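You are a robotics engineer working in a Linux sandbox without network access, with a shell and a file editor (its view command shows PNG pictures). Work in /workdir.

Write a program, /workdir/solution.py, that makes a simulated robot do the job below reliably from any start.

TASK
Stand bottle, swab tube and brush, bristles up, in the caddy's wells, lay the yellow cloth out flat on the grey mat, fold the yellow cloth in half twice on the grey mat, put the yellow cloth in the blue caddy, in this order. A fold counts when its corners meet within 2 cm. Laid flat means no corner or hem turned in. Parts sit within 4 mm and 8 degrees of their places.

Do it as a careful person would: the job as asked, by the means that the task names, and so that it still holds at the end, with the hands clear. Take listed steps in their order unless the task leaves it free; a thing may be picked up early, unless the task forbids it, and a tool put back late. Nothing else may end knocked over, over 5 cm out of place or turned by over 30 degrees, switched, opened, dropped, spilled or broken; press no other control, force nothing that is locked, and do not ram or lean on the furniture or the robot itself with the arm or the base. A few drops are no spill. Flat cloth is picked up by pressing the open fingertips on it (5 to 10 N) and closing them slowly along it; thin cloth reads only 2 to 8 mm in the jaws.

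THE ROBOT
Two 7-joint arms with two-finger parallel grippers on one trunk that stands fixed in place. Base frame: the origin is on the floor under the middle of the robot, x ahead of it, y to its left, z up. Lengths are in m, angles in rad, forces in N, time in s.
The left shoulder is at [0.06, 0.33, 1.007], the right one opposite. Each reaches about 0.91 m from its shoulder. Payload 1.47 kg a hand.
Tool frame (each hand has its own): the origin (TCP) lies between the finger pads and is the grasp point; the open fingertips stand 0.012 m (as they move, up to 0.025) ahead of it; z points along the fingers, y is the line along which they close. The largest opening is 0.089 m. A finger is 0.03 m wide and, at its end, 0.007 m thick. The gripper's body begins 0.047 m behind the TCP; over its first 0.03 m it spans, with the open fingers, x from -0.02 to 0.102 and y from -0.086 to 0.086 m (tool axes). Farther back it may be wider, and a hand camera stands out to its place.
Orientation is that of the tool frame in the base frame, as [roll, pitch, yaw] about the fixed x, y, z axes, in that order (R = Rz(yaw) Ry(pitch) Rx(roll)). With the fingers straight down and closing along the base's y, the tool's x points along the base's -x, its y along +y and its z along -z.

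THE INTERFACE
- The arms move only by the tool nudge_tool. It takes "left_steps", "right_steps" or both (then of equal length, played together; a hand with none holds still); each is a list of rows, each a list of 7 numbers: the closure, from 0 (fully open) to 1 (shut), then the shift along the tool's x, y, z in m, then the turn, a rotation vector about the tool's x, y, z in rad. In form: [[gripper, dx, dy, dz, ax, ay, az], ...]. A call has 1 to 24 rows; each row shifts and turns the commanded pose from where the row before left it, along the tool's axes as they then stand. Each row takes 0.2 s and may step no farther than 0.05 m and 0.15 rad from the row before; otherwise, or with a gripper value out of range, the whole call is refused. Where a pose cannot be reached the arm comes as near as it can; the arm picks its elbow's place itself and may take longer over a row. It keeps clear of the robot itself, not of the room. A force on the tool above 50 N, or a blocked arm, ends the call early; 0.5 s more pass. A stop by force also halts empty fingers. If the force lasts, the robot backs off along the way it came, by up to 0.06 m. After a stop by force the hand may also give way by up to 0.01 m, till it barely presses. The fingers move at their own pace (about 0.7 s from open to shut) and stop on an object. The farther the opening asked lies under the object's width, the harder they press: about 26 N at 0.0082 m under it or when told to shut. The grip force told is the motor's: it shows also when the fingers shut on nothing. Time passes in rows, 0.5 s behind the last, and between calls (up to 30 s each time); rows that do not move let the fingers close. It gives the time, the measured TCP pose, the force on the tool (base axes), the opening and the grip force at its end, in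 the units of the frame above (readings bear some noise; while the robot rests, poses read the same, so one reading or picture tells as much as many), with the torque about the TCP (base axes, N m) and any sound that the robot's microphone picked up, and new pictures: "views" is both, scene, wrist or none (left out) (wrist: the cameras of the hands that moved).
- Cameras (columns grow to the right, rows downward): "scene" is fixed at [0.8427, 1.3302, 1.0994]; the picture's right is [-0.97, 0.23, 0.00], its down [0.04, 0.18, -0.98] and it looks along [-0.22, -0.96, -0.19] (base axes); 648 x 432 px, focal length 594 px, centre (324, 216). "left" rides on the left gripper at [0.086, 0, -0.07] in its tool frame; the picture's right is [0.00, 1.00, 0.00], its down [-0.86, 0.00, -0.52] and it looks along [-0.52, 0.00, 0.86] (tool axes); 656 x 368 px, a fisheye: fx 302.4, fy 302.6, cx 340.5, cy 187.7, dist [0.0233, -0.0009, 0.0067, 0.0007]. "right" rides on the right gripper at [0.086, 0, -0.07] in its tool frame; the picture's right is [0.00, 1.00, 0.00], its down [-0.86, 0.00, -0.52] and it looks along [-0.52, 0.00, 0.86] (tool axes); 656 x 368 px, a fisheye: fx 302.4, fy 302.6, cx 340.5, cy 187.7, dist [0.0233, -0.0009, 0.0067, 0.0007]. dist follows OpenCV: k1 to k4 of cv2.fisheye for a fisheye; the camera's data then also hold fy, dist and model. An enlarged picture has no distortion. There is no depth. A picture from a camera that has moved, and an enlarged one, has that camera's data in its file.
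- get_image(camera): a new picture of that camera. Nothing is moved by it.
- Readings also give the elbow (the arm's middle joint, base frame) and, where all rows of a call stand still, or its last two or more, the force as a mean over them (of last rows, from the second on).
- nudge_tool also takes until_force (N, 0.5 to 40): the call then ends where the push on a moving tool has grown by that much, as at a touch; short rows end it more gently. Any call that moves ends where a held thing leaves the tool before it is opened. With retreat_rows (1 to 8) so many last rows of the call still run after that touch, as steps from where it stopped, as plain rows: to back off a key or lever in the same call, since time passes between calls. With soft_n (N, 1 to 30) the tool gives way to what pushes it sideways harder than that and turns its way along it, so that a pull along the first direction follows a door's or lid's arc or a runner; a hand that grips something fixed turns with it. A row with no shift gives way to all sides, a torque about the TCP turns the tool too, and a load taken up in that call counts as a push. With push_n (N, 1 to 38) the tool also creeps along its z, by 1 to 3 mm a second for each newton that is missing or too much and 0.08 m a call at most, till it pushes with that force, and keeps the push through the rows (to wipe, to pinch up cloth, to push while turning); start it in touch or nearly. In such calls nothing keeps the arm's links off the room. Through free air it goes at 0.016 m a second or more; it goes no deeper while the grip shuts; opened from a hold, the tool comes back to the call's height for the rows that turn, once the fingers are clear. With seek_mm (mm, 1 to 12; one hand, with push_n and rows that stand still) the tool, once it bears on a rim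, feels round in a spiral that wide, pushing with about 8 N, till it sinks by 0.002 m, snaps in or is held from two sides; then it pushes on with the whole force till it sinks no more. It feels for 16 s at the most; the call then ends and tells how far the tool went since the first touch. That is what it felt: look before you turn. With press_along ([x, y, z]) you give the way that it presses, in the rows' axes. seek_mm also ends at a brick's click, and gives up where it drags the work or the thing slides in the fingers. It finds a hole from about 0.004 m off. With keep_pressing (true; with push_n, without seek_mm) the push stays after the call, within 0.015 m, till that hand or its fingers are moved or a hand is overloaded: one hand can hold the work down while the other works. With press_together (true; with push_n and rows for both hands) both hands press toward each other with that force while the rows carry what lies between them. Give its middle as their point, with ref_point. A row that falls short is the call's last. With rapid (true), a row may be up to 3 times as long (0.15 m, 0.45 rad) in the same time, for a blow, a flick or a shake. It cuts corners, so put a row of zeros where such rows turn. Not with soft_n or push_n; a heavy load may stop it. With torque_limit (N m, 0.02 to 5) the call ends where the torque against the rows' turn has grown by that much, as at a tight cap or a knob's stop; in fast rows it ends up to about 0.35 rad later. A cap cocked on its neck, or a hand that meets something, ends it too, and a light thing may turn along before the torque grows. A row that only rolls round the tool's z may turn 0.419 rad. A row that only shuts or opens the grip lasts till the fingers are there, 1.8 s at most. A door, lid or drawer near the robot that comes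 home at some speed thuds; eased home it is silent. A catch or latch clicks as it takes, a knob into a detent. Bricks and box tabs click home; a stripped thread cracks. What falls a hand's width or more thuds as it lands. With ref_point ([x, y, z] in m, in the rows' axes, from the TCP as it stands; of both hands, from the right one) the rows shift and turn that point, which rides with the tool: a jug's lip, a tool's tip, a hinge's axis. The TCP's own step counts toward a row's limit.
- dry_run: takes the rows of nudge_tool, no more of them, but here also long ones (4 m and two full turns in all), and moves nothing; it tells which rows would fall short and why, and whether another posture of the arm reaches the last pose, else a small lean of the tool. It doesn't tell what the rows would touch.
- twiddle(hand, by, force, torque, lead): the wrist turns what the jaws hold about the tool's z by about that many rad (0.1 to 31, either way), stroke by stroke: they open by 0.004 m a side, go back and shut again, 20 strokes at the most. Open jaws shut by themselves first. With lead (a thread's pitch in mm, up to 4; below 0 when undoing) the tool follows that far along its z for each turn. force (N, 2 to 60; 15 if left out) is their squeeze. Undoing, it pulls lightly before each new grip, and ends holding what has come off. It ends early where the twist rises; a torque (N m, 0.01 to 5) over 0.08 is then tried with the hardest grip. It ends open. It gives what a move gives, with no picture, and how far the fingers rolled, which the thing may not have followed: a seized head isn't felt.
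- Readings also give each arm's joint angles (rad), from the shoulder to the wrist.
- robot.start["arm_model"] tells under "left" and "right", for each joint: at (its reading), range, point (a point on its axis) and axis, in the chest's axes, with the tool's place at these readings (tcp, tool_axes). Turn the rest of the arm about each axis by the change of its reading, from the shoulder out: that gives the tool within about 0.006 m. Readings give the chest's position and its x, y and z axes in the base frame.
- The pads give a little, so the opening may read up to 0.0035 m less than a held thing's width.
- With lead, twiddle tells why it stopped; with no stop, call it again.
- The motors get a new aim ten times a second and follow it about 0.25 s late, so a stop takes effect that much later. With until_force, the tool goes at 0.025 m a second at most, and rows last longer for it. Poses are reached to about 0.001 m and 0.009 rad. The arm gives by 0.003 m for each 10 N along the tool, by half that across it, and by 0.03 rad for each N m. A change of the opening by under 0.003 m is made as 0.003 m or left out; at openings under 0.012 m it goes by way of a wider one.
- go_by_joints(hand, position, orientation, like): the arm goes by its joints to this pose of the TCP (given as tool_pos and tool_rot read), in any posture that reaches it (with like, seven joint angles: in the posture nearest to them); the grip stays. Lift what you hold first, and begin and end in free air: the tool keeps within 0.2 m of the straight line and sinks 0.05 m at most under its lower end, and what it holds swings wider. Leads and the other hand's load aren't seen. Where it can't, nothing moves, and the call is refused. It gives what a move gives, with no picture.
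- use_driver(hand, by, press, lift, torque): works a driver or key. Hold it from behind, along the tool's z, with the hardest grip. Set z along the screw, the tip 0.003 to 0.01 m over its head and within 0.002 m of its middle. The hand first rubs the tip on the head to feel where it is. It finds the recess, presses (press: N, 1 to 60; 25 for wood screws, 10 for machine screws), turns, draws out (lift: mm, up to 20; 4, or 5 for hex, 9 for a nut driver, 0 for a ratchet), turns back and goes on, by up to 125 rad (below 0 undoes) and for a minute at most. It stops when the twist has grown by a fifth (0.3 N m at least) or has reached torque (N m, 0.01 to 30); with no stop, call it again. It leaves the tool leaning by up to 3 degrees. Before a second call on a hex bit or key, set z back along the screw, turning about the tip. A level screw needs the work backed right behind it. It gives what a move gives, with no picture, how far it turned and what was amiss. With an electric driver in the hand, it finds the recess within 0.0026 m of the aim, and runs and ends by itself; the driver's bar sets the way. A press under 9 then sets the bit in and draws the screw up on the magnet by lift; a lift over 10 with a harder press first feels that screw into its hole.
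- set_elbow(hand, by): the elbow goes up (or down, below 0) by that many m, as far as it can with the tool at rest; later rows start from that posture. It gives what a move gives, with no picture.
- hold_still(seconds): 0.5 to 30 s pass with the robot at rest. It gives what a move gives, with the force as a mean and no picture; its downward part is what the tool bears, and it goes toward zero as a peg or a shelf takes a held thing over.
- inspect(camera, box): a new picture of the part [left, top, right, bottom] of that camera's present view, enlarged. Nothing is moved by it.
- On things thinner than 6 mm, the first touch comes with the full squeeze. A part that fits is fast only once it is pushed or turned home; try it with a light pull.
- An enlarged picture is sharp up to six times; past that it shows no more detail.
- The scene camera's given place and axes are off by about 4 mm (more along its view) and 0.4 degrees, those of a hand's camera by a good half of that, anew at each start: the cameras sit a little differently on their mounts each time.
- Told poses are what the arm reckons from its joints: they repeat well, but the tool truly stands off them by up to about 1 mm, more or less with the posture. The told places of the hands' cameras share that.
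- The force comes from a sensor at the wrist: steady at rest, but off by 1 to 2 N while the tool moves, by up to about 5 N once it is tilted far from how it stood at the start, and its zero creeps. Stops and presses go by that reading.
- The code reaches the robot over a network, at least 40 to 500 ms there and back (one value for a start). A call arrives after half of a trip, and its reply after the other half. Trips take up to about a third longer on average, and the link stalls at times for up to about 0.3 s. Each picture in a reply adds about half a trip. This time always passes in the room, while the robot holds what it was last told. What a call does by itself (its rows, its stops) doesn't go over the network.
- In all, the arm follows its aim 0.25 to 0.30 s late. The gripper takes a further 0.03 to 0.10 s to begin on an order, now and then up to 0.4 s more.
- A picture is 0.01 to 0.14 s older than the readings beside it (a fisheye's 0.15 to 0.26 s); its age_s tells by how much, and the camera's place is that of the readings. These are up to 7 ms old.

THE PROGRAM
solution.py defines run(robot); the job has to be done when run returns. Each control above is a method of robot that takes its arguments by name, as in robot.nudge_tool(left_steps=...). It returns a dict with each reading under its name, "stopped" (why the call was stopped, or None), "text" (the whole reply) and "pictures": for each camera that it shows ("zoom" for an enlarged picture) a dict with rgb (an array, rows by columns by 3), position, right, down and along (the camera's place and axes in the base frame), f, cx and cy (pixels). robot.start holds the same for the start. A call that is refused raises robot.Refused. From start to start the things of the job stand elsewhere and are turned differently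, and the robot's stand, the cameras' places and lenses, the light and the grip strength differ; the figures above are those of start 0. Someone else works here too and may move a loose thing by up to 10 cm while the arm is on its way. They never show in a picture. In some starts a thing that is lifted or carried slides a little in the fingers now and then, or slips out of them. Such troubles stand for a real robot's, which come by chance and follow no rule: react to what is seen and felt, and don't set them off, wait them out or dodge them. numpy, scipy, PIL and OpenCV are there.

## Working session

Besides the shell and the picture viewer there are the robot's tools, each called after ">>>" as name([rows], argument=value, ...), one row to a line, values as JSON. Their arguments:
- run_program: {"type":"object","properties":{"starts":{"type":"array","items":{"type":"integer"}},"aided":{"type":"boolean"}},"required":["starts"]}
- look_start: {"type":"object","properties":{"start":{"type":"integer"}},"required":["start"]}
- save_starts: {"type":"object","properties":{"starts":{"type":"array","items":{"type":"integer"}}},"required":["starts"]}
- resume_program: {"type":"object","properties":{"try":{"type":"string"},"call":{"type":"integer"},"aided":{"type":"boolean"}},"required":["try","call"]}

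Start 0 reads:
time: 0.0
left_tool_pos: [0.5106, 0.3801, 1.0353]
left_tool_rot: [3.14, 0.0, -3.14]
left_ft_force: [0.0, 0.0, 0.0]
left_moment: [0.0, 0.0, 0.0]
left_gripper_width: 0.0887
left_gripper_force: 0.1
left_joint angles: [1.538, -0.682, -1.265, 1.899, -0.648, 1.501, -2.733]
left_elbow: [0.104, 0.5041, 1.2441]
right_tool_pos: [0.4626, -0.0109, 1.0487]
right_tool_rot: [-3.141, 0.0, 3.141]
right_ft_force: [0.0, 0.0, 0.0]
right_moment: [0.0, 0.0, 0.0]
right_gripper_width: 0.0887
right_gripper_force: 0.0
right_joint angles: [0.449, 0.12, 0.239, 1.665, -0.03, 1.36, -2.45]
right_elbow: [0.132, -0.282, 1.292]
chest position: [-0.0, -0.0001, 1.007]
chest axes: [[1.0, 0.0, 0.0], [0.0, 1.0, 0.0], [0.0, 0.0, 1.0]]
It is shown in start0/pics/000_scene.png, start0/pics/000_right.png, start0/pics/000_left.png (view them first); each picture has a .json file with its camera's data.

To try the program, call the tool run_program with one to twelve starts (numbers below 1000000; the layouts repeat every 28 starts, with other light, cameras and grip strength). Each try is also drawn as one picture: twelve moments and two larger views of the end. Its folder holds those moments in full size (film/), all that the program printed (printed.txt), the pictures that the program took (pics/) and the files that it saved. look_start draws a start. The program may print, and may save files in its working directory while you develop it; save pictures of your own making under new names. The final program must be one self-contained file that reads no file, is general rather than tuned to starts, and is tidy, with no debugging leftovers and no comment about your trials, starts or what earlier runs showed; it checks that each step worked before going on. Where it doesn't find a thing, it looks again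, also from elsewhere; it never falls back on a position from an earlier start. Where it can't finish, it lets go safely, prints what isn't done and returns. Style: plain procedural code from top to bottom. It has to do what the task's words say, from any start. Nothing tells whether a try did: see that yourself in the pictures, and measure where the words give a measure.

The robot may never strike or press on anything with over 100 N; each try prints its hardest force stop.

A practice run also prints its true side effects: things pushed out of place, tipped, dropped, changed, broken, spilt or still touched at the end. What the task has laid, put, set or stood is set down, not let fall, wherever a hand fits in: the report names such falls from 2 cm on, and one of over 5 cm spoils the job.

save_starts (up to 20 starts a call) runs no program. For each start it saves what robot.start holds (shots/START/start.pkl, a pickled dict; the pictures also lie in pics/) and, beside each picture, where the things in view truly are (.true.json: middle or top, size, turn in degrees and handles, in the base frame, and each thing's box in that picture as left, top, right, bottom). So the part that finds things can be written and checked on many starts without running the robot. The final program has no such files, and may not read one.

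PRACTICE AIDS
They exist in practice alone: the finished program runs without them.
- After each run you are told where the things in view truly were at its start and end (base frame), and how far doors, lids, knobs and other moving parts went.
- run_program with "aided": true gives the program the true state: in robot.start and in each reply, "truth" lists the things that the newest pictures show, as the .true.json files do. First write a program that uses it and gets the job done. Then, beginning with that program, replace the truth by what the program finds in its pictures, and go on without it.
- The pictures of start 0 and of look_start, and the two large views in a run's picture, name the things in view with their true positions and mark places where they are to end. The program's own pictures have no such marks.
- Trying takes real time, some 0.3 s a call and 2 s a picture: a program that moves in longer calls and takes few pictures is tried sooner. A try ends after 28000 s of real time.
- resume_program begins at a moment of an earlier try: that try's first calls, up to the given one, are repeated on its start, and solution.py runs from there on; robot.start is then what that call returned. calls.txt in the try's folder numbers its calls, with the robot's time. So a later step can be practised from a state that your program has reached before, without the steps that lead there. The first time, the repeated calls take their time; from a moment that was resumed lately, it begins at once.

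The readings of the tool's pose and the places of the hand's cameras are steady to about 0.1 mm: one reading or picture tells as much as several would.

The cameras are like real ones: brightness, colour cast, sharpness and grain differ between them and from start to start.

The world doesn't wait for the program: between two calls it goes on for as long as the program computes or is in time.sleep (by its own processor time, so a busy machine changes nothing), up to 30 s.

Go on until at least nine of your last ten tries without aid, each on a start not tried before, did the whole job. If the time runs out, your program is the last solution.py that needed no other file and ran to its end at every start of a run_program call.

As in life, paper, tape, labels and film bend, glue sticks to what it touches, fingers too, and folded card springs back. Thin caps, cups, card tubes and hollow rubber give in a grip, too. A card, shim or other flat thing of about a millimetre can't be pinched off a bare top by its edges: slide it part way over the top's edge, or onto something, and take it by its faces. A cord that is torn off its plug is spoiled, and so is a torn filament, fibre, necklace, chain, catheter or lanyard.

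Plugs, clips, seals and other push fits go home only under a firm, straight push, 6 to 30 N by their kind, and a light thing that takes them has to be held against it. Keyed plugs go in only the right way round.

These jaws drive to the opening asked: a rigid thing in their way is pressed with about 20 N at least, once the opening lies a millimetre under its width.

```bash
cd /workdir; ls -laR . | head -50; for f in start0/pics/*.json; do echo $f; cat $f; echo; done; nproc; free -g; python3 -V; pip list 2>/dev/null
```

```text
.:
total 16
drwxr-xr-x  4 agent agent 4096 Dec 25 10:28 .
drwxr-xr-x 22 root  root  4096 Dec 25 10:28 ..
drwxr-xr-x  2 agent agent 4096 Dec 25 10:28 pics
drwxr-xr-x  3 agent agent 4096 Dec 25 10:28 start0

./pics:
total 8
drwxr-xr-x 2 agent agent 4096 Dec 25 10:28 .
drwxr-xr-x 4 agent agent 4096 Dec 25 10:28 ..

./start0:
total 12
drwxr-xr-x 3 agent agent 4096 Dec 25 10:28 .
drwxr-xr-x 4 agent agent 4096 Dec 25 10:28 ..
drwxr-xr-x 2 agent agent 4096 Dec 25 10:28 pics

./start0/pics:
total 1052
drwxr-xr-x 2 agent agent   4096 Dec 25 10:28 .
drwxr-xr-x 3 agent agent   4096 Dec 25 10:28 ..
-rw-r--r-- 1 agent agent    271 Jan  1  1970 000_left.json
-rw-r--r-- 1 agent agent 338329 Jan  1  1970 000_left.png
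-rw-r--r-- 1 agent agent    273 Jan  1  1970 000_right.json
-rw-r--r-- 1 agent agent 361592 Jan  1  1970 000_right.png
-rw-r--r-- 1 agent agent    196 Jan  1  1970 000_scene.json
-rw-r--r-- 1 agent agent 351771 Jan  1  1970 000_scene.png
start0/pics/000_left.json
{"position": [0.4245, 0.3794, 1.1055], "right": [-0.0014, 1.0, 0.0013], "down": [0.8562, 0.0005, 0.5167], "along": [0.5167, 0.0018, -0.8562], "f": 302.4, "cx": 340.5, "cy": 187.7, "fy": 302.6, "dist": [0.0233, -0.0009, 0.0067, 0.0007], "model": "fisheye", "age_s": 0.196}
start0/pics/000_right.json
{"position": [0.3771, -0.0104, 1.1197], "right": [-0.0007, 1.0, -0.001], "down": [0.8567, 0.0012, 0.5158], "along": [0.5158, -0.0006, -0.8567], "f": 302.4, "cx": 340.5, "cy": 187.7, "fy": 302.6, "dist": [0.0233, -0.0009, 0.0067, 0.0007], "model": "fisheye", "age_s": 0.187}
start0/pics/000_scene.json
{"position": [0.8427, 1.3302, 1.0994], "right": [-0.9743, 0.2253, 0.0], "down": [0.0426, 0.1841, -0.982], "along": [-0.2213, -0.9567, -0.1889], "f": 593.5, "cx": 324.0, "cy": 216.0, "age_s": 0.04}
2
               total        used        free      shared  buff/cache   available
Mem:               3           0           3           0           0           3
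Swap:              0           0           0
Python 3.13.15
```

View /workdir/start0/pics/000_scene.png

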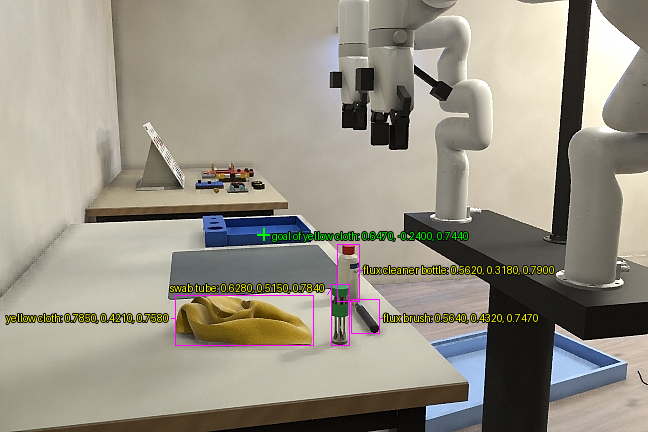

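View /workdir/start0/pics/000_right.png

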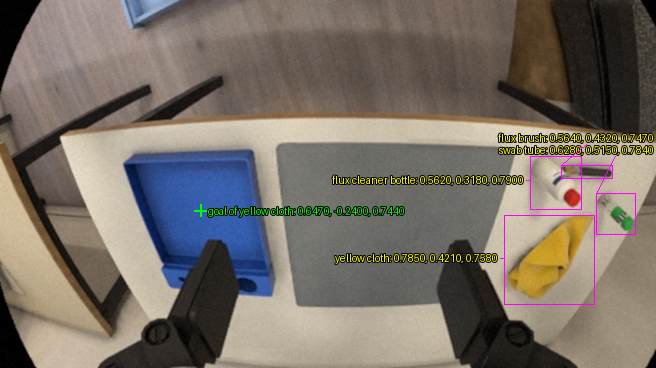

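View /workdir/start0/pics/000_left.png

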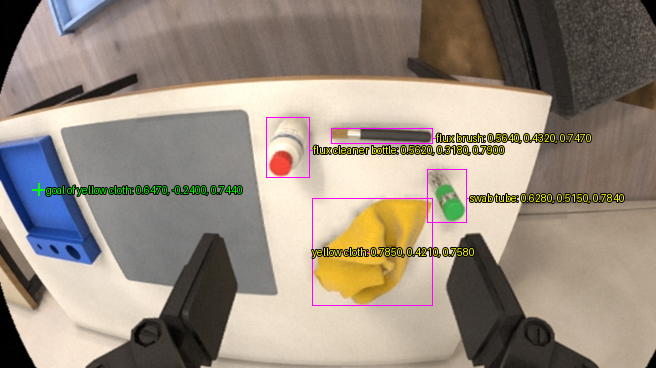

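>>> save_starts(starts=[0,1,2,3,4,5,6,7,8,9,10,11,12,13,14,15,16,17,18,19])

```text
shots/0: start.pkl, pics/000_scene.true.json, pics/000_right.true.json, pics/000_left.true.json
shots/1: start.pkl, pics/000_scene.true.json, pics/000_right.true.json, pics/000_left.true.json
shots/2: start.pkl, pics/000_scene.true.json, pics/000_right.true.json, pics/000_left.true.json
shots/3: start.pkl, pics/000_scene.true.json, pics/000_right.true.json, pics/000_left.true.json
shots/4: start.pkl, pics/000_scene.true.json, pics/000_right.true.json, pics/000_left.true.json
shots/5: start.pkl, pics/000_scene.true.json, pics/000_right.true.json, pics/000_left.true.json
shots/6: start.pkl, pics/000_scene.true.json, pics/000_right.true.json, pics/000_left.true.json
shots/7: start.pkl, pics/000_scene.true.json, pics/000_right.true.json, pics/000_left.true.json
shots/8: start.pkl, pics/000_scene.true.json, pics/000_right.true.json, pics/000_left.true.json
shots/9: start.pkl, pics/000_scene.true.json, pics/000_right.true.json, pics/000_left.true.json
shots/10: start.pkl, pics/000_scene.true.json, pics/000_right.true.json, pics/000_left.true.json
shots/11: start.pkl, pics/000_scene.true.json, pics/000_right.true.json, pics/000_left.true.json
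shots/12: start.pkl, pics/000_scene.true.json, pics/000_right.true.json, pics/000_left.true.json
shots/13: start.pkl, pics/000_scene.true.json, pics/000_right.true.json, pics/000_left.true.json
shots/14: start.pkl, pics/000_scene.true.json, pics/000_right.true.json, pics/000_left.true.json
shots/15: start.pkl, pics/000_scene.true.json, pics/000_right.true.json, pics/000_left.true.json
shots/16: start.pkl, pics/000_scene.true.json, pics/000_right.true.json, pics/000_left.true.json
shots/17: start.pkl, pics/000_scene.true.json, pics/000_right.true.json, pics/000_left.true.json
shots/18: start.pkl, pics/000_scene.true.json, pics/000_right.true.json, pics/000_left.true.json
shots/19: start.pkl, pics/000_scene.true.json, pics/000_right.true.json, pics/000_left.true.json
```

>>> save_starts(starts=[20,21,22,23,24,25,26,27,28,29,30,31])

```text
shots/20: start.pkl, pics/000_scene.true.json, pics/000_right.true.json, pics/000_left.true.json
shots/21: start.pkl, pics/000_scene.true.json, pics/000_right.true.json, pics/000_left.true.json
shots/22: start.pkl, pics/000_scene.true.json, pics/000_right.true.json, pics/000_left.true.json
shots/23: start.pkl, pics/000_scene.true.json, pics/000_right.true.json, pics/000_left.true.json
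shots/24: start.pkl, pics/000_scene.true.json, pics/000_right.true.json, pics/000_left.true.json
shots/25: start.pkl, pics/000_scene.true.json, pics/000_right.true.json, pics/000_left.true.json
shots/26: start.pkl, pics/000_scene.true.json, pics/000_right.true.json, pics/000_left.true.json
shots/27: start.pkl, pics/000_scene.true.json, pics/000_right.true.json, pics/000_left.true.json
shots/28: start.pkl, pics/000_scene.true.json, pics/000_right.true.json, pics/000_left.true.json
shots/29: start.pkl, pics/000_scene.true.json, pics/000_right.true.json, pics/000_left.true.json
shots/30: start.pkl, pics/000_scene.true.json, pics/000_right.true.json, pics/000_left.true.json
shots/31: start.pkl, pics/000_scene.true.json, pics/000_right.true.json, pics/000_left.true.json
```

```bash
cd /workdir; ls shots/0 shots/0/pics; cat shots/0/pics/*.true.json; python3 -c "
import pickle,numpy as np
d=pickle.load(open('shots/0/start.pkl','rb'))
for k,v in d.items():
    if k=='pictures':
        for c,p in v.items(): print(c,{a:(b if a!='rgb' else b.shape) for a,b in p.items()})
    else: print(k,repr(v))
import scipy,cv2,PIL
print(np.__version__,scipy.__version__,cv2.__version__,PIL.__version__)
"; python3 -c "import matplotlib; print(matplotlib.__version__)"; python3 -c "import mujoco"; which gcc g++ cc
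```

```text
shots/0:
pics
start.pkl

shots/0/pics:
000_left.json
000_left.png
000_left.true.json
000_right.json
000_right.png
000_right.true.json
000_scene.json
000_scene.png
000_scene.true.json
{"time_s": 0.0, "things": [{"name": "flux cleaner bottle", "centre": [0.562, 0.318, 0.79], "size": [0.04, 0.04, 0.101], "yaw": -102.0, "tilt": 0, "foot_top_z": [0.74, 0.841], "box": [266, 117, 309, 177]}, {"name": "swab tube", "centre": [0.628, 0.515, 0.784], "size": [0.027, 0.027, 0.088], "yaw": -175.0, "tilt": 0, "foot_top_z": [0.74, 0.828], "box": [427, 169, 466, 222]}, {"name": "flux brush", "centre": [0.564, 0.432, 0.747], "size": [0.015, 0.015, 0.128], "yaw": 179.0, "tilt": 90, "foot_top_z": [0.738, 0.757], "box": [331, 128, 432, 143]}, {"name": "yellow cloth", "centre": [0.785, 0.421, 0.758], "corners": [[0.673, 0.517, 0.741], [0.671, 0.43, 0.744], [0.804, 0.332, 0.754], [0.873, 0.43, 0.741]], "top_z": 0.787, "own_corners": [[0.817, 0.442, 0.745], [0.848, 0.362, 0.761], [0.834, 0.355, 0.769], [0.673, 0.517, 0.741]], "lies_open": 0.29, "box": [312, 198, 432, 305]}, {"name": "grey mat", "top": [0.71, 0.08, 0.742], "size": [0.356, 0.356], "yaw": -90.0}, {"name": "blue caddy", "top": [0.647, -0.24, 0.744], "size": [0.208, 0.208], "yaw": -90.0}]}{"time_s": 0.0, "things": [{"name": "flux cleaner bottle", "centre": [0.562, 0.318, 0.79], "size": [0.04, 0.04, 0.101], "yaw": -102.0, "tilt": 0, "foot_top_z": [0.74, 0.841], "box": [530, 156, 581, 209]}, {"name": "swab tube", "centre": [0.628, 0.515, 0.784], "size": [0.027, 0.027, 0.088], "yaw": -175.0, "tilt": 0, "foot_top_z": [0.74, 0.828], "box": [596, 193, 635, 234]}, {"name": "flux brush", "centre": [0.564, 0.432, 0.747], "size": [0.015, 0.015, 0.128], "yaw": 179.0, "tilt": 90, "foot_top_z": [0.738, 0.757], "box": [561, 165, 612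, 178]}, {"name": "yellow cloth", "centre": [0.785, 0.421, 0.758], "corners": [[0.673, 0.517, 0.741], [0.671, 0.43, 0.744], [0.804, 0.332, 0.754], [0.873, 0.43, 0.741]], "top_z": 0.787, "own_corners": [[0.817, 0.442, 0.745], [0.848, 0.362, 0.761], [0.834, 0.355, 0.769], [0.673, 0.517, 0.741]], "lies_open": 0.29, "box": [504, 215, 594, 304]}, {"name": "grey mat", "top": [0.71, 0.08, 0.742], "size": [0.356, 0.356], "yaw": -90.0}, {"name": "blue caddy", "top": [0.647, -0.24, 0.744], "size": [0.208, 0.208], "yaw": -90.0}]}{"time_s": 0.0, "things": [{"name": "flux cleaner bottle", "centre": [0.562, 0.318, 0.79], "size": [0.04, 0.04, 0.101], "yaw": -102.0, "tilt": 0, "foot_top_z": [0.74, 0.841], "box": [337, 244, 359, 301]}, {"name": "swab tube", "centre": [0.628, 0.515, 0.784], "size": [0.027, 0.027, 0.088], "yaw": -175.0, "tilt": 0, "foot_top_z": [0.74, 0.828], "box": [331, 284, 349, 345]}, {"name": "flux brush", "centre": [0.564, 0.432, 0.747], "size": [0.015, 0.015, 0.128], "yaw": 179.0, "tilt": 90, "foot_top_z": [0.738, 0.757], "box": [351, 299, 379, 333]}, {"name": "yellow cloth", "centre": [0.785, 0.421, 0.758], "corners": [[0.673, 0.517, 0.741], [0.671, 0.43, 0.744], [0.804, 0.332, 0.754], [0.873, 0.43, 0.741]], "top_z": 0.787, "own_corners": [[0.817, 0.442, 0.745], [0.848, 0.362, 0.761], [0.834, 0.355, 0.769], [0.673, 0.517, 0.741]], "lies_open": 0.29, "box": [175, 295, 313, 345]}, {"name": "grey mat", "top": [0.71, 0.08, 0.742], "size": [0.356, 0.356], "yaw": -90.0}, {"name": "blue caddy", "top": [0.647, -0.24, 0.744], "size": [0.208, 0.208], "yaw": -90.0}]}stopped None
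text 'time: 0.0\nleft_tool_pos: [0.5106, 0.3801, 1.0353]\nleft_tool_rot: [3.14, 0.0, -3.14]\nleft_ft_force: [0.0, 0.0, 0.0]\nleft_moment: [0.0, 0.0, 0.0]\nleft_gripper_width: 0.0887\nleft_gripper_force: 0.1\nleft_joint angles: [1.538, -0.682, -1.265, 1.899, -0.648, 1.501, -2.733]\nleft_elbow: [0.104, 0.5041, 1.2441]\nright_tool_pos: [0.4626, -0.0109, 1.0487]\nright_tool_rot: [-3.141, 0.0, 3.141]\nright_ft_force: [0.0, 0.0, 0.0]\nright_moment: [0.0, 0.0, 0.0]\nright_gripper_width: 0.0887\nright_gripper_force: 0.0\nright_joint angles: [0.449, 0.12, 0.239, 1.665, -0.03, 1.36, -2.45]\nright_elbow: [0.132, -0.282, 1.292]\nchest position: [-0.0, -0.0001, 1.007]\nchest axes: [[1.0, 0.0, 0.0], [0.0, 1.0, 0.0], [0.0, 0.0, 1.0]]'
time 0.0
left_tool_pos [0.5106, 0.3801, 1.0353]
left_tool_rot [3.14, 0.0, -3.14]
left_ft_force [0.0, 0.0, 0.0]
left_moment [0.0, 0.0, 0.0]
left_gripper_width 0.0887
left_gripper_force 0.1
left_joint angles [1.538, -0.682, -1.265, 1.899, -0.648, 1.501, -2.733]
left_elbow [0.104, 0.5041, 1.2441]
right_tool_pos [0.4626, -0.0109, 1.0487]
right_tool_rot [-3.141, 0.0, 3.141]
right_ft_force [0.0, 0.0, 0.0]
right_moment [0.0, 0.0, 0.0]
right_gripper_width 0.0887
right_gripper_force 0.0
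right_joint angles [0.449, 0.12, 0.239, 1.665, -0.03, 1.36, -2.45]
right_elbow [0.132, -0.282, 1.292]
chest position [-0.0, -0.0001, 1.007]
chest axes [[1.0, 0.0, 0.0], [0.0, 1.0, 0.0], [0.0, 0.0, 1.0]]
scene {'position': array([0.8427, 1.3302, 1.0994]), 'right': array([-0.9743,  0.2253,  0.    ]), 'down': array([ 0.0426,  0.1841, -0.982 ]), 'along': array([-0.2213, -0.9567, -0.1889]), 'f': 593.5, 'cx': 324.0, 'cy': 216.0, 'age_s': 0.04, 'rgb': (432, 648, 3)}
right {'position': array([ 0.3771, -0.0104,  1.1197]), 'right': array([-7.e-04,  1.e+00, -1.e-03]), 'down': array([0.8567, 0.0012, 0.5158]), 'along': array([ 5.158e-01, -6.000e-04, -8.567e-01]), 'f': 302.4, 'cx': 340.5, 'cy': 187.7, 'fy': 302.6, 'dist': array([ 0.0233, -0.0009,  0.0067,  0.0007]), 'model': 'fisheye', 'age_s': 0.187, 'rgb': (368, 656, 3)}
left {'position': array([0.4245, 0.3794, 1.1055]), 'right': array([-0.0014,  1.    ,  0.0013]), 'down': array([8.562e-01, 5.000e-04, 5.167e-01]), 'along': array([ 0.5167,  0.0018, -0.8562]), 'f': 302.4, 'cx': 340.5, 'cy': 187.7, 'fy': 302.6, 'dist': array([ 0.0233, -0.0009,  0.0067,  0.0007]), 'model': 'fisheye', 'age_s': 0.196, 'rgb': (368, 656, 3)}
arm_model {'left': {'at': [1.53816, -0.6819, -1.26467, 1.89874, -0.64839, 1.50046, -2.73319], 'range': [[-3.05433, 3.05433], [-2.02458, 2.05949], [-3.05433, 3.05433], [-0.05236, 3.15905], [-3.05433, 3.05433], [-1.65806, 3.10669], [-3.05433, 3.05433]], 'point': [[0.06, 0.33, 0.0], [0.06, 0.33, 0.0], [0.054, 0.5146, 0.2275], [0.1044, 0.5039, 0.2375], [0.4406, 0.4098, 0.2751], [0.4406, 0.4098, 0.2751], [0.5105, 0.3799, 0.1781]], 'axis': [[0.0, 0.0, -1.0], [0.9995, 0.0326, 0.0], [0.0205, -0.6299, -0.7764], [0.2771, 0.7498, -0.6009], [-0.916, 0.3949, 0.0703], [0.396, 0.9183, 0.0019], [-0.0008, -0.0017, 1.0]], 'slides': [False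, False, False, False, False, False, False], 'tcp': [0.5106, 0.3801, 0.0283], 'tool_axes': [[-1.0, -0.0013, -0.0008], [-0.0013, 1.0, 0.0017], [0.0008, 0.0017, -1.0]]}, 'right': {'at': [0.44872, 0.12095, 0.23859, 1.66504, -0.02932, 1.35961, -2.45044], 'range': [[-3.05433, 3.05433], [-2.02458, 2.05949], [-3.05433, 3.05433], [-0.05236, 3.15905], [-3.05433, 3.05433], [-1.65806, 3.10669], [-3.05433, 3.05433]], 'point': [[0.06, -0.33, 0.0], [0.06, -0.33, 0.0], [0.0918, -0.3147, 0.2909], [0.1321, -0.2815, 0.2847], [0.4039, -0.0593, 0.2885], [0.4039, -0.0593, 0.2885], [0.4624, -0.0108, 0.1915]], 'axis': [[0.0, 0.0, 1.0], [-0.4338, 0.901, 0.0], [0.1087, 0.0523, 0.9927], [-0.6329, 0.7737, 0.0285], [0.7529, 0.6237, -0.21], [-0.6379, 0.7701, -0.0002], [-0.0001, -0.0004, -1.0]], 'slides': [False, False, False, False, False, False, False], 'tcp': [0.4624, -0.0109, 0.0417], 'tool_axes': [[-1.0, -0.0006, 0.0001], [-0.0006, 1.0, -0.0004], [-0.0001, -0.0004, -1.0]]}}
2.3.5 1.16.1 4.12.0 12.3.0Traceback (most recent call last):
  File "<string>", line 1, in <module>
    import matplotlib; print(matplotlib.__version__)
    ^^^^^^^^^^^^^^^^^
ModuleNotFoundError: No module named 'matplotlib'
which: no gcc in (/usr/local/sbin:/usr/local/bin:/usr/sbin:/usr/bin:/sbin:/bin)
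which: no g++ in (/usr/local/sbin:/usr/local/bin:/usr/sbin:/usr/bin:/sbin:/bin)
which: no cc in (/usr/local/sbin:/usr/local/bin:/usr/sbin:/usr/bin:/sbin:/bin)
```

```bash
cd /workdir; mkdir -p tools out; cat > tools/summ.py <<'E'
import json,pickle,numpy as np
for s in range(32):
    T={}
    for c in ['left','right','scene']:
        for t in json.load(open(f'shots/{s}/pics/000_{c}.true.json'))['things']: T[t['name']]=t
    d=pickle.load(open(f'shots/{s}/start.pkl','rb'))
    print(s,'L',d['left_tool_pos'],'R',d['right_tool_pos'],'chest',d['chest position'],'cam',d['pictures']['scene']['position'])
    for n,t in T.items():
        t=dict(t);t.pop('name');t.pop('box',None); t.pop('corners',None)
        print('   ',n[:14],' '.join(f'{k}={v}' for k,v in t.items()).replace(', ',','))
E
python3 tools/summ.py | head -120
python3 - <<'E'
from PIL import Image
for cam in ['left','right','scene']:
    W,H=(492,276) if cam!='scene' else (486,324)
    for part in range(2):
        im=Image.new('RGB',(W*4,H*4))
        for i in range(16):
            s=part*16+i
            im.paste(Image.open(f'/workdir/shots/{s}/pics/000_{cam}.png').resize((W,H)),(i%4*W,i//4*H))
        im.save(f'/workdir/out/m_{cam}{part}.jpg',quality=90)
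E
```

```text
0 L [0.5106, 0.3801, 1.0353] R [0.4626, -0.0109, 1.0487] chest [-0.0, -0.0001, 1.007] cam [0.8427 1.3302 1.0994]
    flux cleaner b centre=[0.562,0.318,0.79] size=[0.04,0.04,0.101] yaw=-102.0 tilt=0 foot_top_z=[0.74,0.841]
    swab tube centre=[0.628,0.515,0.784] size=[0.027,0.027,0.088] yaw=-175.0 tilt=0 foot_top_z=[0.74,0.828]
    flux brush centre=[0.564,0.432,0.747] size=[0.015,0.015,0.128] yaw=179.0 tilt=90 foot_top_z=[0.738,0.757]
    yellow cloth centre=[0.785,0.421,0.758] top_z=0.787 own_corners=[[0.817,0.442,0.745],[0.848,0.362,0.761],[0.834,0.355,0.769],[0.673,0.517,0.741]] lies_open=0.29
    grey mat top=[0.71,0.08,0.742] size=[0.356,0.356] yaw=-90.0
    blue caddy top=[0.647,-0.24,0.744] size=[0.208,0.208] yaw=-90.0
1 L [0.3935, 0.4432, 1.0556] R [0.4614, 0.0371, 0.9986] chest [0.0, 0.0001, 1.007] cam [0.7837 1.3902 1.3206]
    flux cleaner b centre=[0.534,0.335,0.79] size=[0.04,0.04,0.101] yaw=116.0 tilt=0 foot_top_z=[0.74,0.841]
    swab tube centre=[0.517,0.615,0.784] size=[0.027,0.027,0.088] yaw=92.0 tilt=0 foot_top_z=[0.74,0.828]
    flux brush centre=[0.568,0.497,0.747] size=[0.015,0.015,0.128] yaw=179.0 tilt=90 foot_top_z=[0.738,0.757]
    yellow cloth centre=[0.766,0.458,0.759] top_z=0.796 own_corners=[[0.808,0.498,0.741],[0.788,0.351,0.741],[0.794,0.365,0.743],[0.644,0.544,0.741]] lies_open=0.33
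    grey mat top=[0.71,0.13,0.742] size=[0.356,0.356] yaw=-90.0
    blue caddy centre=[0.675,-0.19,0.76] size=[0.216,0.272,0.04] yaw=-90.0 tilt=0 foot_top_z=[0.74,0.78]
2 L [0.2676, 0.6728, 1.0899] R [0.4617, -0.0312, 1.0058] chest [0.0, -0.0, 1.0068] cam [0.9815 1.0753 1.3037]
    flux cleaner b centre=[0.576,0.331,0.79] size=[0.04,0.04,0.101] yaw=-107.0 tilt=0 foot_top_z=[0.74,0.841]
    swab tube centre=[0.517,0.233,0.784] size=[0.027,0.027,0.088] yaw=-88.0 tilt=0 foot_top_z=[0.74,0.828]
    flux brush centre=[0.563,0.466,0.747] size=[0.015,0.015,0.128] yaw=175.0 tilt=90 foot_top_z=[0.738,0.757]
    yellow cloth centre=[0.773,0.434,0.76] top_z=0.793 own_corners=[[0.787,0.468,0.741],[0.857,0.396,0.769],[0.834,0.377,0.784],[0.643,0.454,0.741]] lies_open=0.28
    grey mat top=[0.71,0.08,0.742] size=[0.356,0.356] yaw=-90.0
    blue caddy centre=[0.675,-0.24,0.76] size=[0.216,0.272,0.04] yaw=-90.0 tilt=0 foot_top_z=[0.74,0.78]
3 L [0.3594, 0.2917, 1.0944] R [0.461, -0.0404, 1.0091] chest [-0.0001, 0.0001, 1.0071] cam [ 1.0764 -0.6498  1.1928]
    flux cleaner b centre=[0.563,0.304,0.79] size=[0.04,0.04,0.101] yaw=-87.0 tilt=0 foot_top_z=[0.74,0.841]
    swab tube centre=[0.536,0.381,0.784] size=[0.027,0.027,0.088] yaw=-85.0 tilt=0 foot_top_z=[0.74,0.828]
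    flux brush centre=[0.551,0.483,0.747] size=[0.015,0.015,0.128] yaw=177.0 tilt=90 foot_top_z=[0.738,0.757]
    yellow cloth centre=[0.779,0.399,0.758] top_z=0.785 own_corners=[[0.813,0.425,0.741],[0.849,0.359,0.76],[0.834,0.333,0.768],[0.655,0.467,0.741]] lies_open=0.29
    grey mat top=[0.71,0.08,0.742] size=[0.356,0.356] yaw=-90.0
    blue caddy centre=[0.675,-0.24,0.76] size=[0.216,0.272,0.04] yaw=-90.0 tilt=0 foot_top_z=[0.74,0.78]
4 L [0.2509, 0.6825, 1.0113] R [0.4567, -0.0783, 1.0318] chest [-0.0001, -0.0001, 1.0069] cam [0.8363 1.159  1.1853]
    flux cleaner b centre=[0.729,0.504,0.79] size=[0.04,0.04,0.101] yaw=-151.0 tilt=0 foot_top_z=[0.74,0.841]
    swab tube centre=[0.619,0.492,0.784] size=[0.027,0.027,0.088] yaw=-99.0 tilt=0 foot_top_z=[0.74,0.828]
    flux brush centre=[0.56,0.463,0.747] size=[0.015,0.015,0.128] yaw=-179.0 tilt=90 foot_top_z=[0.738,0.757]
    yellow cloth centre=[0.768,0.396,0.759] top_z=0.789 own_corners=[[0.775,0.434,0.741],[0.858,0.356,0.741],[0.829,0.346,0.753],[0.631,0.418,0.741]] lies_open=0.32
    grey mat top=[0.71,0.08,0.742] size=[0.356,0.356] yaw=-90.0
    blue caddy centre=[0.675,-0.24,0.76] size=[0.216,0.272,0.04] yaw=-90.0 tilt=0 foot_top_z=[0.74,0.78]
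5 L [0.4823, 0.4219, 0.9897] R [0.4611, -0.0387, 1.0205] chest [0.0002, -0.0, 1.0067] cam [ 0.3042 -0.7709  1.0597]
    flux cleaner b centre=[0.588,0.319,0.79] size=[0.04,0.04,0.101] yaw=-92.0 tilt=0 foot_top_z=[0.74,0.841]
    swab tube centre=[0.53,0.367,0.784] size=[0.027,0.027,0.088] yaw=91.0 tilt=0 foot_top_z=[0.74,0.828]
    flux brush centre=[0.529,0.479,0.747] size=[0.015,0.015,0.128] yaw=174.0 tilt=90 foot_top_z=[0.738,0.757]
    yellow cloth centre=[0.767,0.403,0.759] top_z=0.787 own_corners=[[0.784,0.443,0.741],[0.841,0.381,0.757],[0.837,0.345,0.767],[0.653,0.42,0.741]] lies_open=0.29
    grey mat top=[0.71,0.08,0.742] size=[0.356,0.356] yaw=-90.0
    blue caddy centre=[0.675,-0.24,0.76] size=[0.216,0.272,0.04] yaw=-90.0 tilt=0 foot_top_z=[0.74,0.78]
6 L [0.2564, 0.6795, 1.014] R [0.4606, -0.045, 1.0031] chest [0.0001, 0.0001, 1.007] cam [ 0.1777 -1.1626  1.1549]
    flux cleaner b centre=[0.6,0.321,0.79] size=[0.04,0.04,0.101] yaw=-101.0 tilt=0 foot_top_z=[0.74,0.841]
    swab tube centre=[0.674,0.505,0.784] size=[0.027,0.027,0.088] yaw=-75.0 tilt=0 foot_top_z=[0.74,0.828]
    flux brush centre=[0.53,0.484,0.747] size=[0.015,0.015,0.128] yaw=-177.0 tilt=90 foot_top_z=[0.738,0.757]
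    yellow cloth centre=[0.791,0.406,0.759] top_z=0.795 own_corners=[[0.809,0.438,0.741],[0.877,0.341,0.745],[0.849,0.335,0.763],[0.659,0.466,0.741]] lies_open=0.32
    grey mat top=[0.71,0.08,0.742] size=[0.356,0.356] yaw=-90.0
    blue caddy centre=[0.675,-0.24,0.76] size=[0.216,0.272,0.04] yaw=-90.0 tilt=0 foot_top_z=[0.74,0.78]
7 L [0.4662, 0.3194, 1.0187] R [0.5086, -0.0034, 1.0169] chest [0.0001, 0.0001, 1.0071] cam [1.0384 1.2454 1.3371]
    flux cleaner b centre=[0.537,0.303,0.79] size=[0.04,0.04,0.101] yaw=-100.0 tilt=0 foot_top_z=[0.74,0.841]
    swab tube centre=[0.56,0.393,0.784] size=[0.027,0.027,0.088] yaw=-103.0 tilt=0 foot_top_z=[0.74,0.828]
    flux brush centre=[0.549,0.502,0.747] size=[0.015,0.015,0.128] yaw=166.0 tilt=90 foot_top_z=[0.738,0.757]
    yellow cloth centre=[0.773,0.41,0.759] top_z=0.795 own_corners=[[0.795,0.468,0.741],[0.843,0.36,0.741],[0.84,0.365,0.768],[0.649,0.47,0.741]] lies_open=0.27
    grey mat top=[0.71,0.08,0.742] size=[0.356,0.356] yaw=-90.0
    blue caddy centre=[0.675,-0.24,0.76] size=[0.216,0.272,0.04] yaw=-90.0 tilt=0 foot_top_z=[0.74,0.78]
8 L [0.2353, 0.6898, 1.03] R [0.4621, -0.0232, 1.0363] chest [0.0, -0.0, 1.007] cam [0.4643 1.1973 1.2236]
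    flux cleaner b centre=[0.679,0.583,0.79] size=[0.04,0.04,0.101] yaw=-114.0 tilt=0 foot_top_z=[0.74,0.841]
    swab tube centre=[0.56,0.33,0.784] size=[0.027,0.027,0.088] yaw=-42.0 tilt=0 foot_top_z=[0.74,0.828]
    flux brush centre=[0.547,0.489,0.747] size=[0.015,0.015,0.128] yaw=-162.0 tilt=90 foot_top_z=[0.738,0.757]
    yellow cloth centre=[0.743,0.467,0.757] top_z=0.789 own_corners=[[0.761,0.498,0.741],[0.82,0.436,0.741],[0.807,0.422,0.772],[0.604,0.513,0.741]] lies_open=0.3
    grey mat top=[0.71,0.13,0.742] size=[0.356,0.356] yaw=-90.0
    blue caddy centre=[0.675,-0.19,0.76] size=[0.216,0.272,0.04] yaw=-90.0 tilt=0 foot_top_z=[0.74,0.78]
9 L [0.4664, 0.4392, 1.0156] R [0.3896, -0.0312, 1.0699] chest [-0.0001, 0.0, 1.0072] cam [0.616  1.0562 1.2565]
    flux cleaner b centre=[0.569,0.391,0.79] size=[0.04,0.04,0.101] yaw=-27.0 tilt=0 foot_top_z=[0.74,0.841]
    swab tube centre=[0.647,0.572,0.784] size=[0.027,0.027,0.088] yaw=139.0 tilt=0 foot_top_z=[0.74,0.828]
    flux brush centre=[0.547,0.562,0.747] size=[0.015,0.015,0.128] yaw=166.0 tilt=90 foot_top_z=[0.738,0.757]
    yellow cloth centre=[0.757,0.437,0.757] top_z=0.79 own_corners=[[0.787,0.457,0.741],[0.84,0.391,0.741],[0.821,0.367,0.744],[0.612,0.475,0.741]] lies_open=0.32
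    grey mat top=[0.71,0.13,0.742] size=[0.356,0.356] yaw=-90.0
    blue caddy top=[0.647,-0.19,0.744] size=[0.208,0.208] yaw=-90.0
10 L [0.4677, 0.4379, 1.0096] R [0.4599, -0.0498, 0.991] chest [-0.0, 0.0, 1.0069] cam [ 0.5218 -0.8009  1.1287]
    flux cleaner b centre=[0.585,0.326,0.79] size=[0.04,0.04,0.101] yaw=-139.0 tilt=0 foot_top_z=[0.74,0.841]
    swab tube centre=[0.52,0.325,0.784] size=[0.027,0.027,0.088] yaw=-142.0 tilt=0 foot_top_z=[0.74,0.828]
    flux brush centre=[0.531,0.466,0.747] size=[0.015,0.015,0.128] yaw=-180.0 tilt=90 foot_top_z=[0.738,0.757]
    yellow cloth centre=[0.758,0.416,0.758] top_z=0.793 own_corners=[[0.783,0.445,0.743],[0.829,0.37,0.741],[0.82,0.353,0.776],[0.625,0.468,0.741]] lies_open=0.31
    grey mat top=[0.71,0.08,0.742] size=[0.356,0.356] yaw=-90.0
    blue caddy centre=[0.675,-0.24,0.76] size=[0.216,0.272,0.04] yaw=-90.0 tilt=0 foot_top_z=[0.74,0.78]
11 L [0.2541, 0.6804, 1.0588] R [0.5069, -0.0928, 1.022] chest [0.0001, 0.0, 1.0071] cam [0.3768 1.4697 1.4445]
    flux cleaner b centre=[0.548,0.312,0.79] size=[0.04,0.04,0.101] yaw=16.0 tilt=0 foot_top_z=[0.74,0.841]
    swab tube centre=[0.701,0.574,0.784] size=[0.027,0.027,0.088] yaw=-40.0 tilt=0 foot_top_z=[0.74,0.828]
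    flux brush centre=[0.544,0.473,0.747] size=[0.015,0.015,0.128] yaw=171.0 tilt=90 foot_top_z=[0.738,0.757]
    yellow cloth centre=[0.774,0.381,0.759] top_z=0.794 own_corners=[[0.803,0.418,0.741],[0.856,0.328,0.741],[0.83,0.313,0.746],[0.647,0.42,0.741]] lies_open=0.29
    grey mat top=[0.71,0.08,0.742] size=[0.356,0.356] yaw=-90.0
    blue caddy centre=[0.675,-0.24,0.76] size=[0.216,0.272,0.04] yaw=-90.0 tilt=0 foot_top_z=[0.74,0.78]
12 L [0.4307, 0.3156, 1.0176] R [0.462, -0.0264, 1.0746] chest [0.0, -0.0001, 1.0073] cam [0.7204 0.9843 1.2576]
    flux cleaner b centre=[0.53,0.317,0.79] size=[0.04,0.04,0.101] yaw=17.0 tilt=0 foot_top_z=[0.74,0.841]
    swab tube centre=[0.594,0.556,0.784] size=[0.027,0.027,0.088] yaw=33.0 tilt=0 foot_top_z=[0.74,0.828]
    flux brush centre=[0.556,0.453,0.747] size=[0.015,0.015,0.128] yaw=169.0 tilt=90 foot_top_z=[0.738,0.757]
    yellow cloth centre=[0.773,0.393,0.757] top_z=0.79 own_corners=[[0.794,0.423,0.741],[0.851,0.365,0.741],[0.825,0.318,0.752],[0.646,0.465,0.741]] lies_open=0.31
    grey mat top=[0.71,0.08,0.742] size=[0.356,0.356] yaw=-90.0
    blue caddy top=[0.647,-0.24,0.744] size=[0.208,0.208] yaw=-90.0
13 L [0.4446, 0.4701, 1.0024] R [0.4626, -0.0004, 1.0293] chest [0.0, -0.0001, 1.0068] cam [0.9767 0.9439 1.2078]
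    flux cleaner b centre=[0.569,0.348,0.79] size=[0.04,0.04,0.101] yaw=-158.0 tilt=0 foot_top_z=[0.74,0.841]
    swab tube centre=[0.678,0.542,0.784] size=[0.027,0.027,0.088] yaw=126.0 tilt=0 foot_top_z=[0.74,0.828]
    flux brush centre=[0.57,0.518,0.747] size=[0.015,0.015,0.128] yaw=-179.0 tilt=90 foot_top_z=[0.738,0.757]
    yellow cloth centre=[0.772,0.382,0.758] top_z=0.79 own_corners=[[0.809,0.399,0.741],[0.841,0.312,0.741],[0.821,0.309,0.755],[0.645,0.448,0.741]] lies_open=0.31
    grey mat top=[0.71,0.08,0.742] size=[0.356,0.356] yaw=-90.0
    blue caddy top=[0.647,-0.24,0.744] size=[0.208,0.208] yaw=-90.0
14 L [0.5159, 0.3898, 1.065] R [0.3893, -0.0409, 1.0921] chest [0.0001, -0.0002, 1.007] cam [0.0723 0.8572 1.2051]
    flux cleaner b centre=[0.519,0.319,0.79] size=[0.04,0.04,0.101] yaw=158.0 tilt=0 foot_top_z=[0.74,0.841]
    swab tube centre=[0.658,0.567,0.784] size=[0.027,0.027,0.088] yaw=-93.0 tilt=0 foot_top_z=[0.74,0.828]
    flux brush centre=[0.543,0.458,0.747] size=[0.015,0.015,0.128] yaw=-168.0 tilt=90 foot_top_z=[0.738,0.757]
    yellow cloth centre=[0.798,0.386,0.759] top_z=0.794 own_corners=[[0.826,0.408,0.741],[0.85,0.289,0.741],[0.862,0.322,0.741],[0.657,0.437,0.741]] lies_open=0.33
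    grey mat top=[0.71,0.08,0.742] size=[0.356,0.356] yaw=-90.0
    blue caddy top=[0.647,-0.24,0.744] size=[0.208,0.208] yaw=-90.0
15 L [0.2566, 0.6794, 1.0796] R [0.488, -0.078, 1.0566] chest [-0.0001, -0.0001, 1.007] cam [ 0.3493 -0.8443  1.1906]
    flux cleaner b centre=[0.559,0.315,0.79] size=[0.04,0.04,0.101] yaw=-172.0 tilt=0 foot_top_z=[0.74,0.841]
    swab tube centre=[0.637,0.544,0.784] size=[0.027,0.027,0.088] yaw=-3.0 tilt=0 foot_top_z=[0.74,0.828]
    flux brush centre=[0.547,0.441,0.747] size=[0.015,0.015,0.128] yaw=171.0 tilt=90 foot_top_z=[0.738,0.757]
    yellow cloth centre=[0.788,0.373,0.755] top_z=0.784 own_corners=[[0.828,0.393,0.741],[0.864,0.334,0.758],[0.84,0.307,0.767],[0.66,0.429,0.741]] lies_open=0.3
    grey mat top=[0.71,0.08,0.742] size=[0.356,0.356] yaw=-90.0
    blue caddy centre=[0.675,-0.24,0.76] size=[0.216,0.272,0.04] yaw=-90.0 tilt=0 foot_top_z=[0.74,0.78]
16 L [0.4332, 0.4717, 1.0821] R [0.4624, 0.0128, 1.0771] chest [-0.0001, -0.0001, 1.007] cam [1.0008 1.3027 1.3416]
    flux cleaner b centre=[0.545,0.336,0.79] size=[0.04,0.04,0.101] yaw=-172.0 tilt=0 foot_top_z=[0.74,0.841]
    swab tube centre=[0.537,0.407,0.784] size=[0.027,0.027,0.088] yaw=-26.0 tilt=0 foot_top_z=[0.74,0.828]
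    flux brush centre=[0.556,0.541,0.747] size=[0.015,0.015,0.128] yaw=168.0 tilt=90 foot_top_z=[0.738,0.757]
    yellow cloth centre=[0.804,0.421,0.758] top_z=0.79 own_corners=[[0.835,0.461,0.741],[0.889,0.349,0.741],[0.857,0.342,0.757],[0.671,0.48,0.741]] lies_open=0.34
    grey mat top=[0.71,0.13,0.742] size=[0.356,0.356] yaw=-90.0
    blue caddy top=[0.647,-0.19,0.744] size=[0.208,0.208] yaw=-90.0
17 L [0.2539, 0.6799, 1.073] R [0.391, -0.0254, 1.0856] chest [0.0, 0.0, 1.007] cam [0.95   1.0919 1.3039]
```

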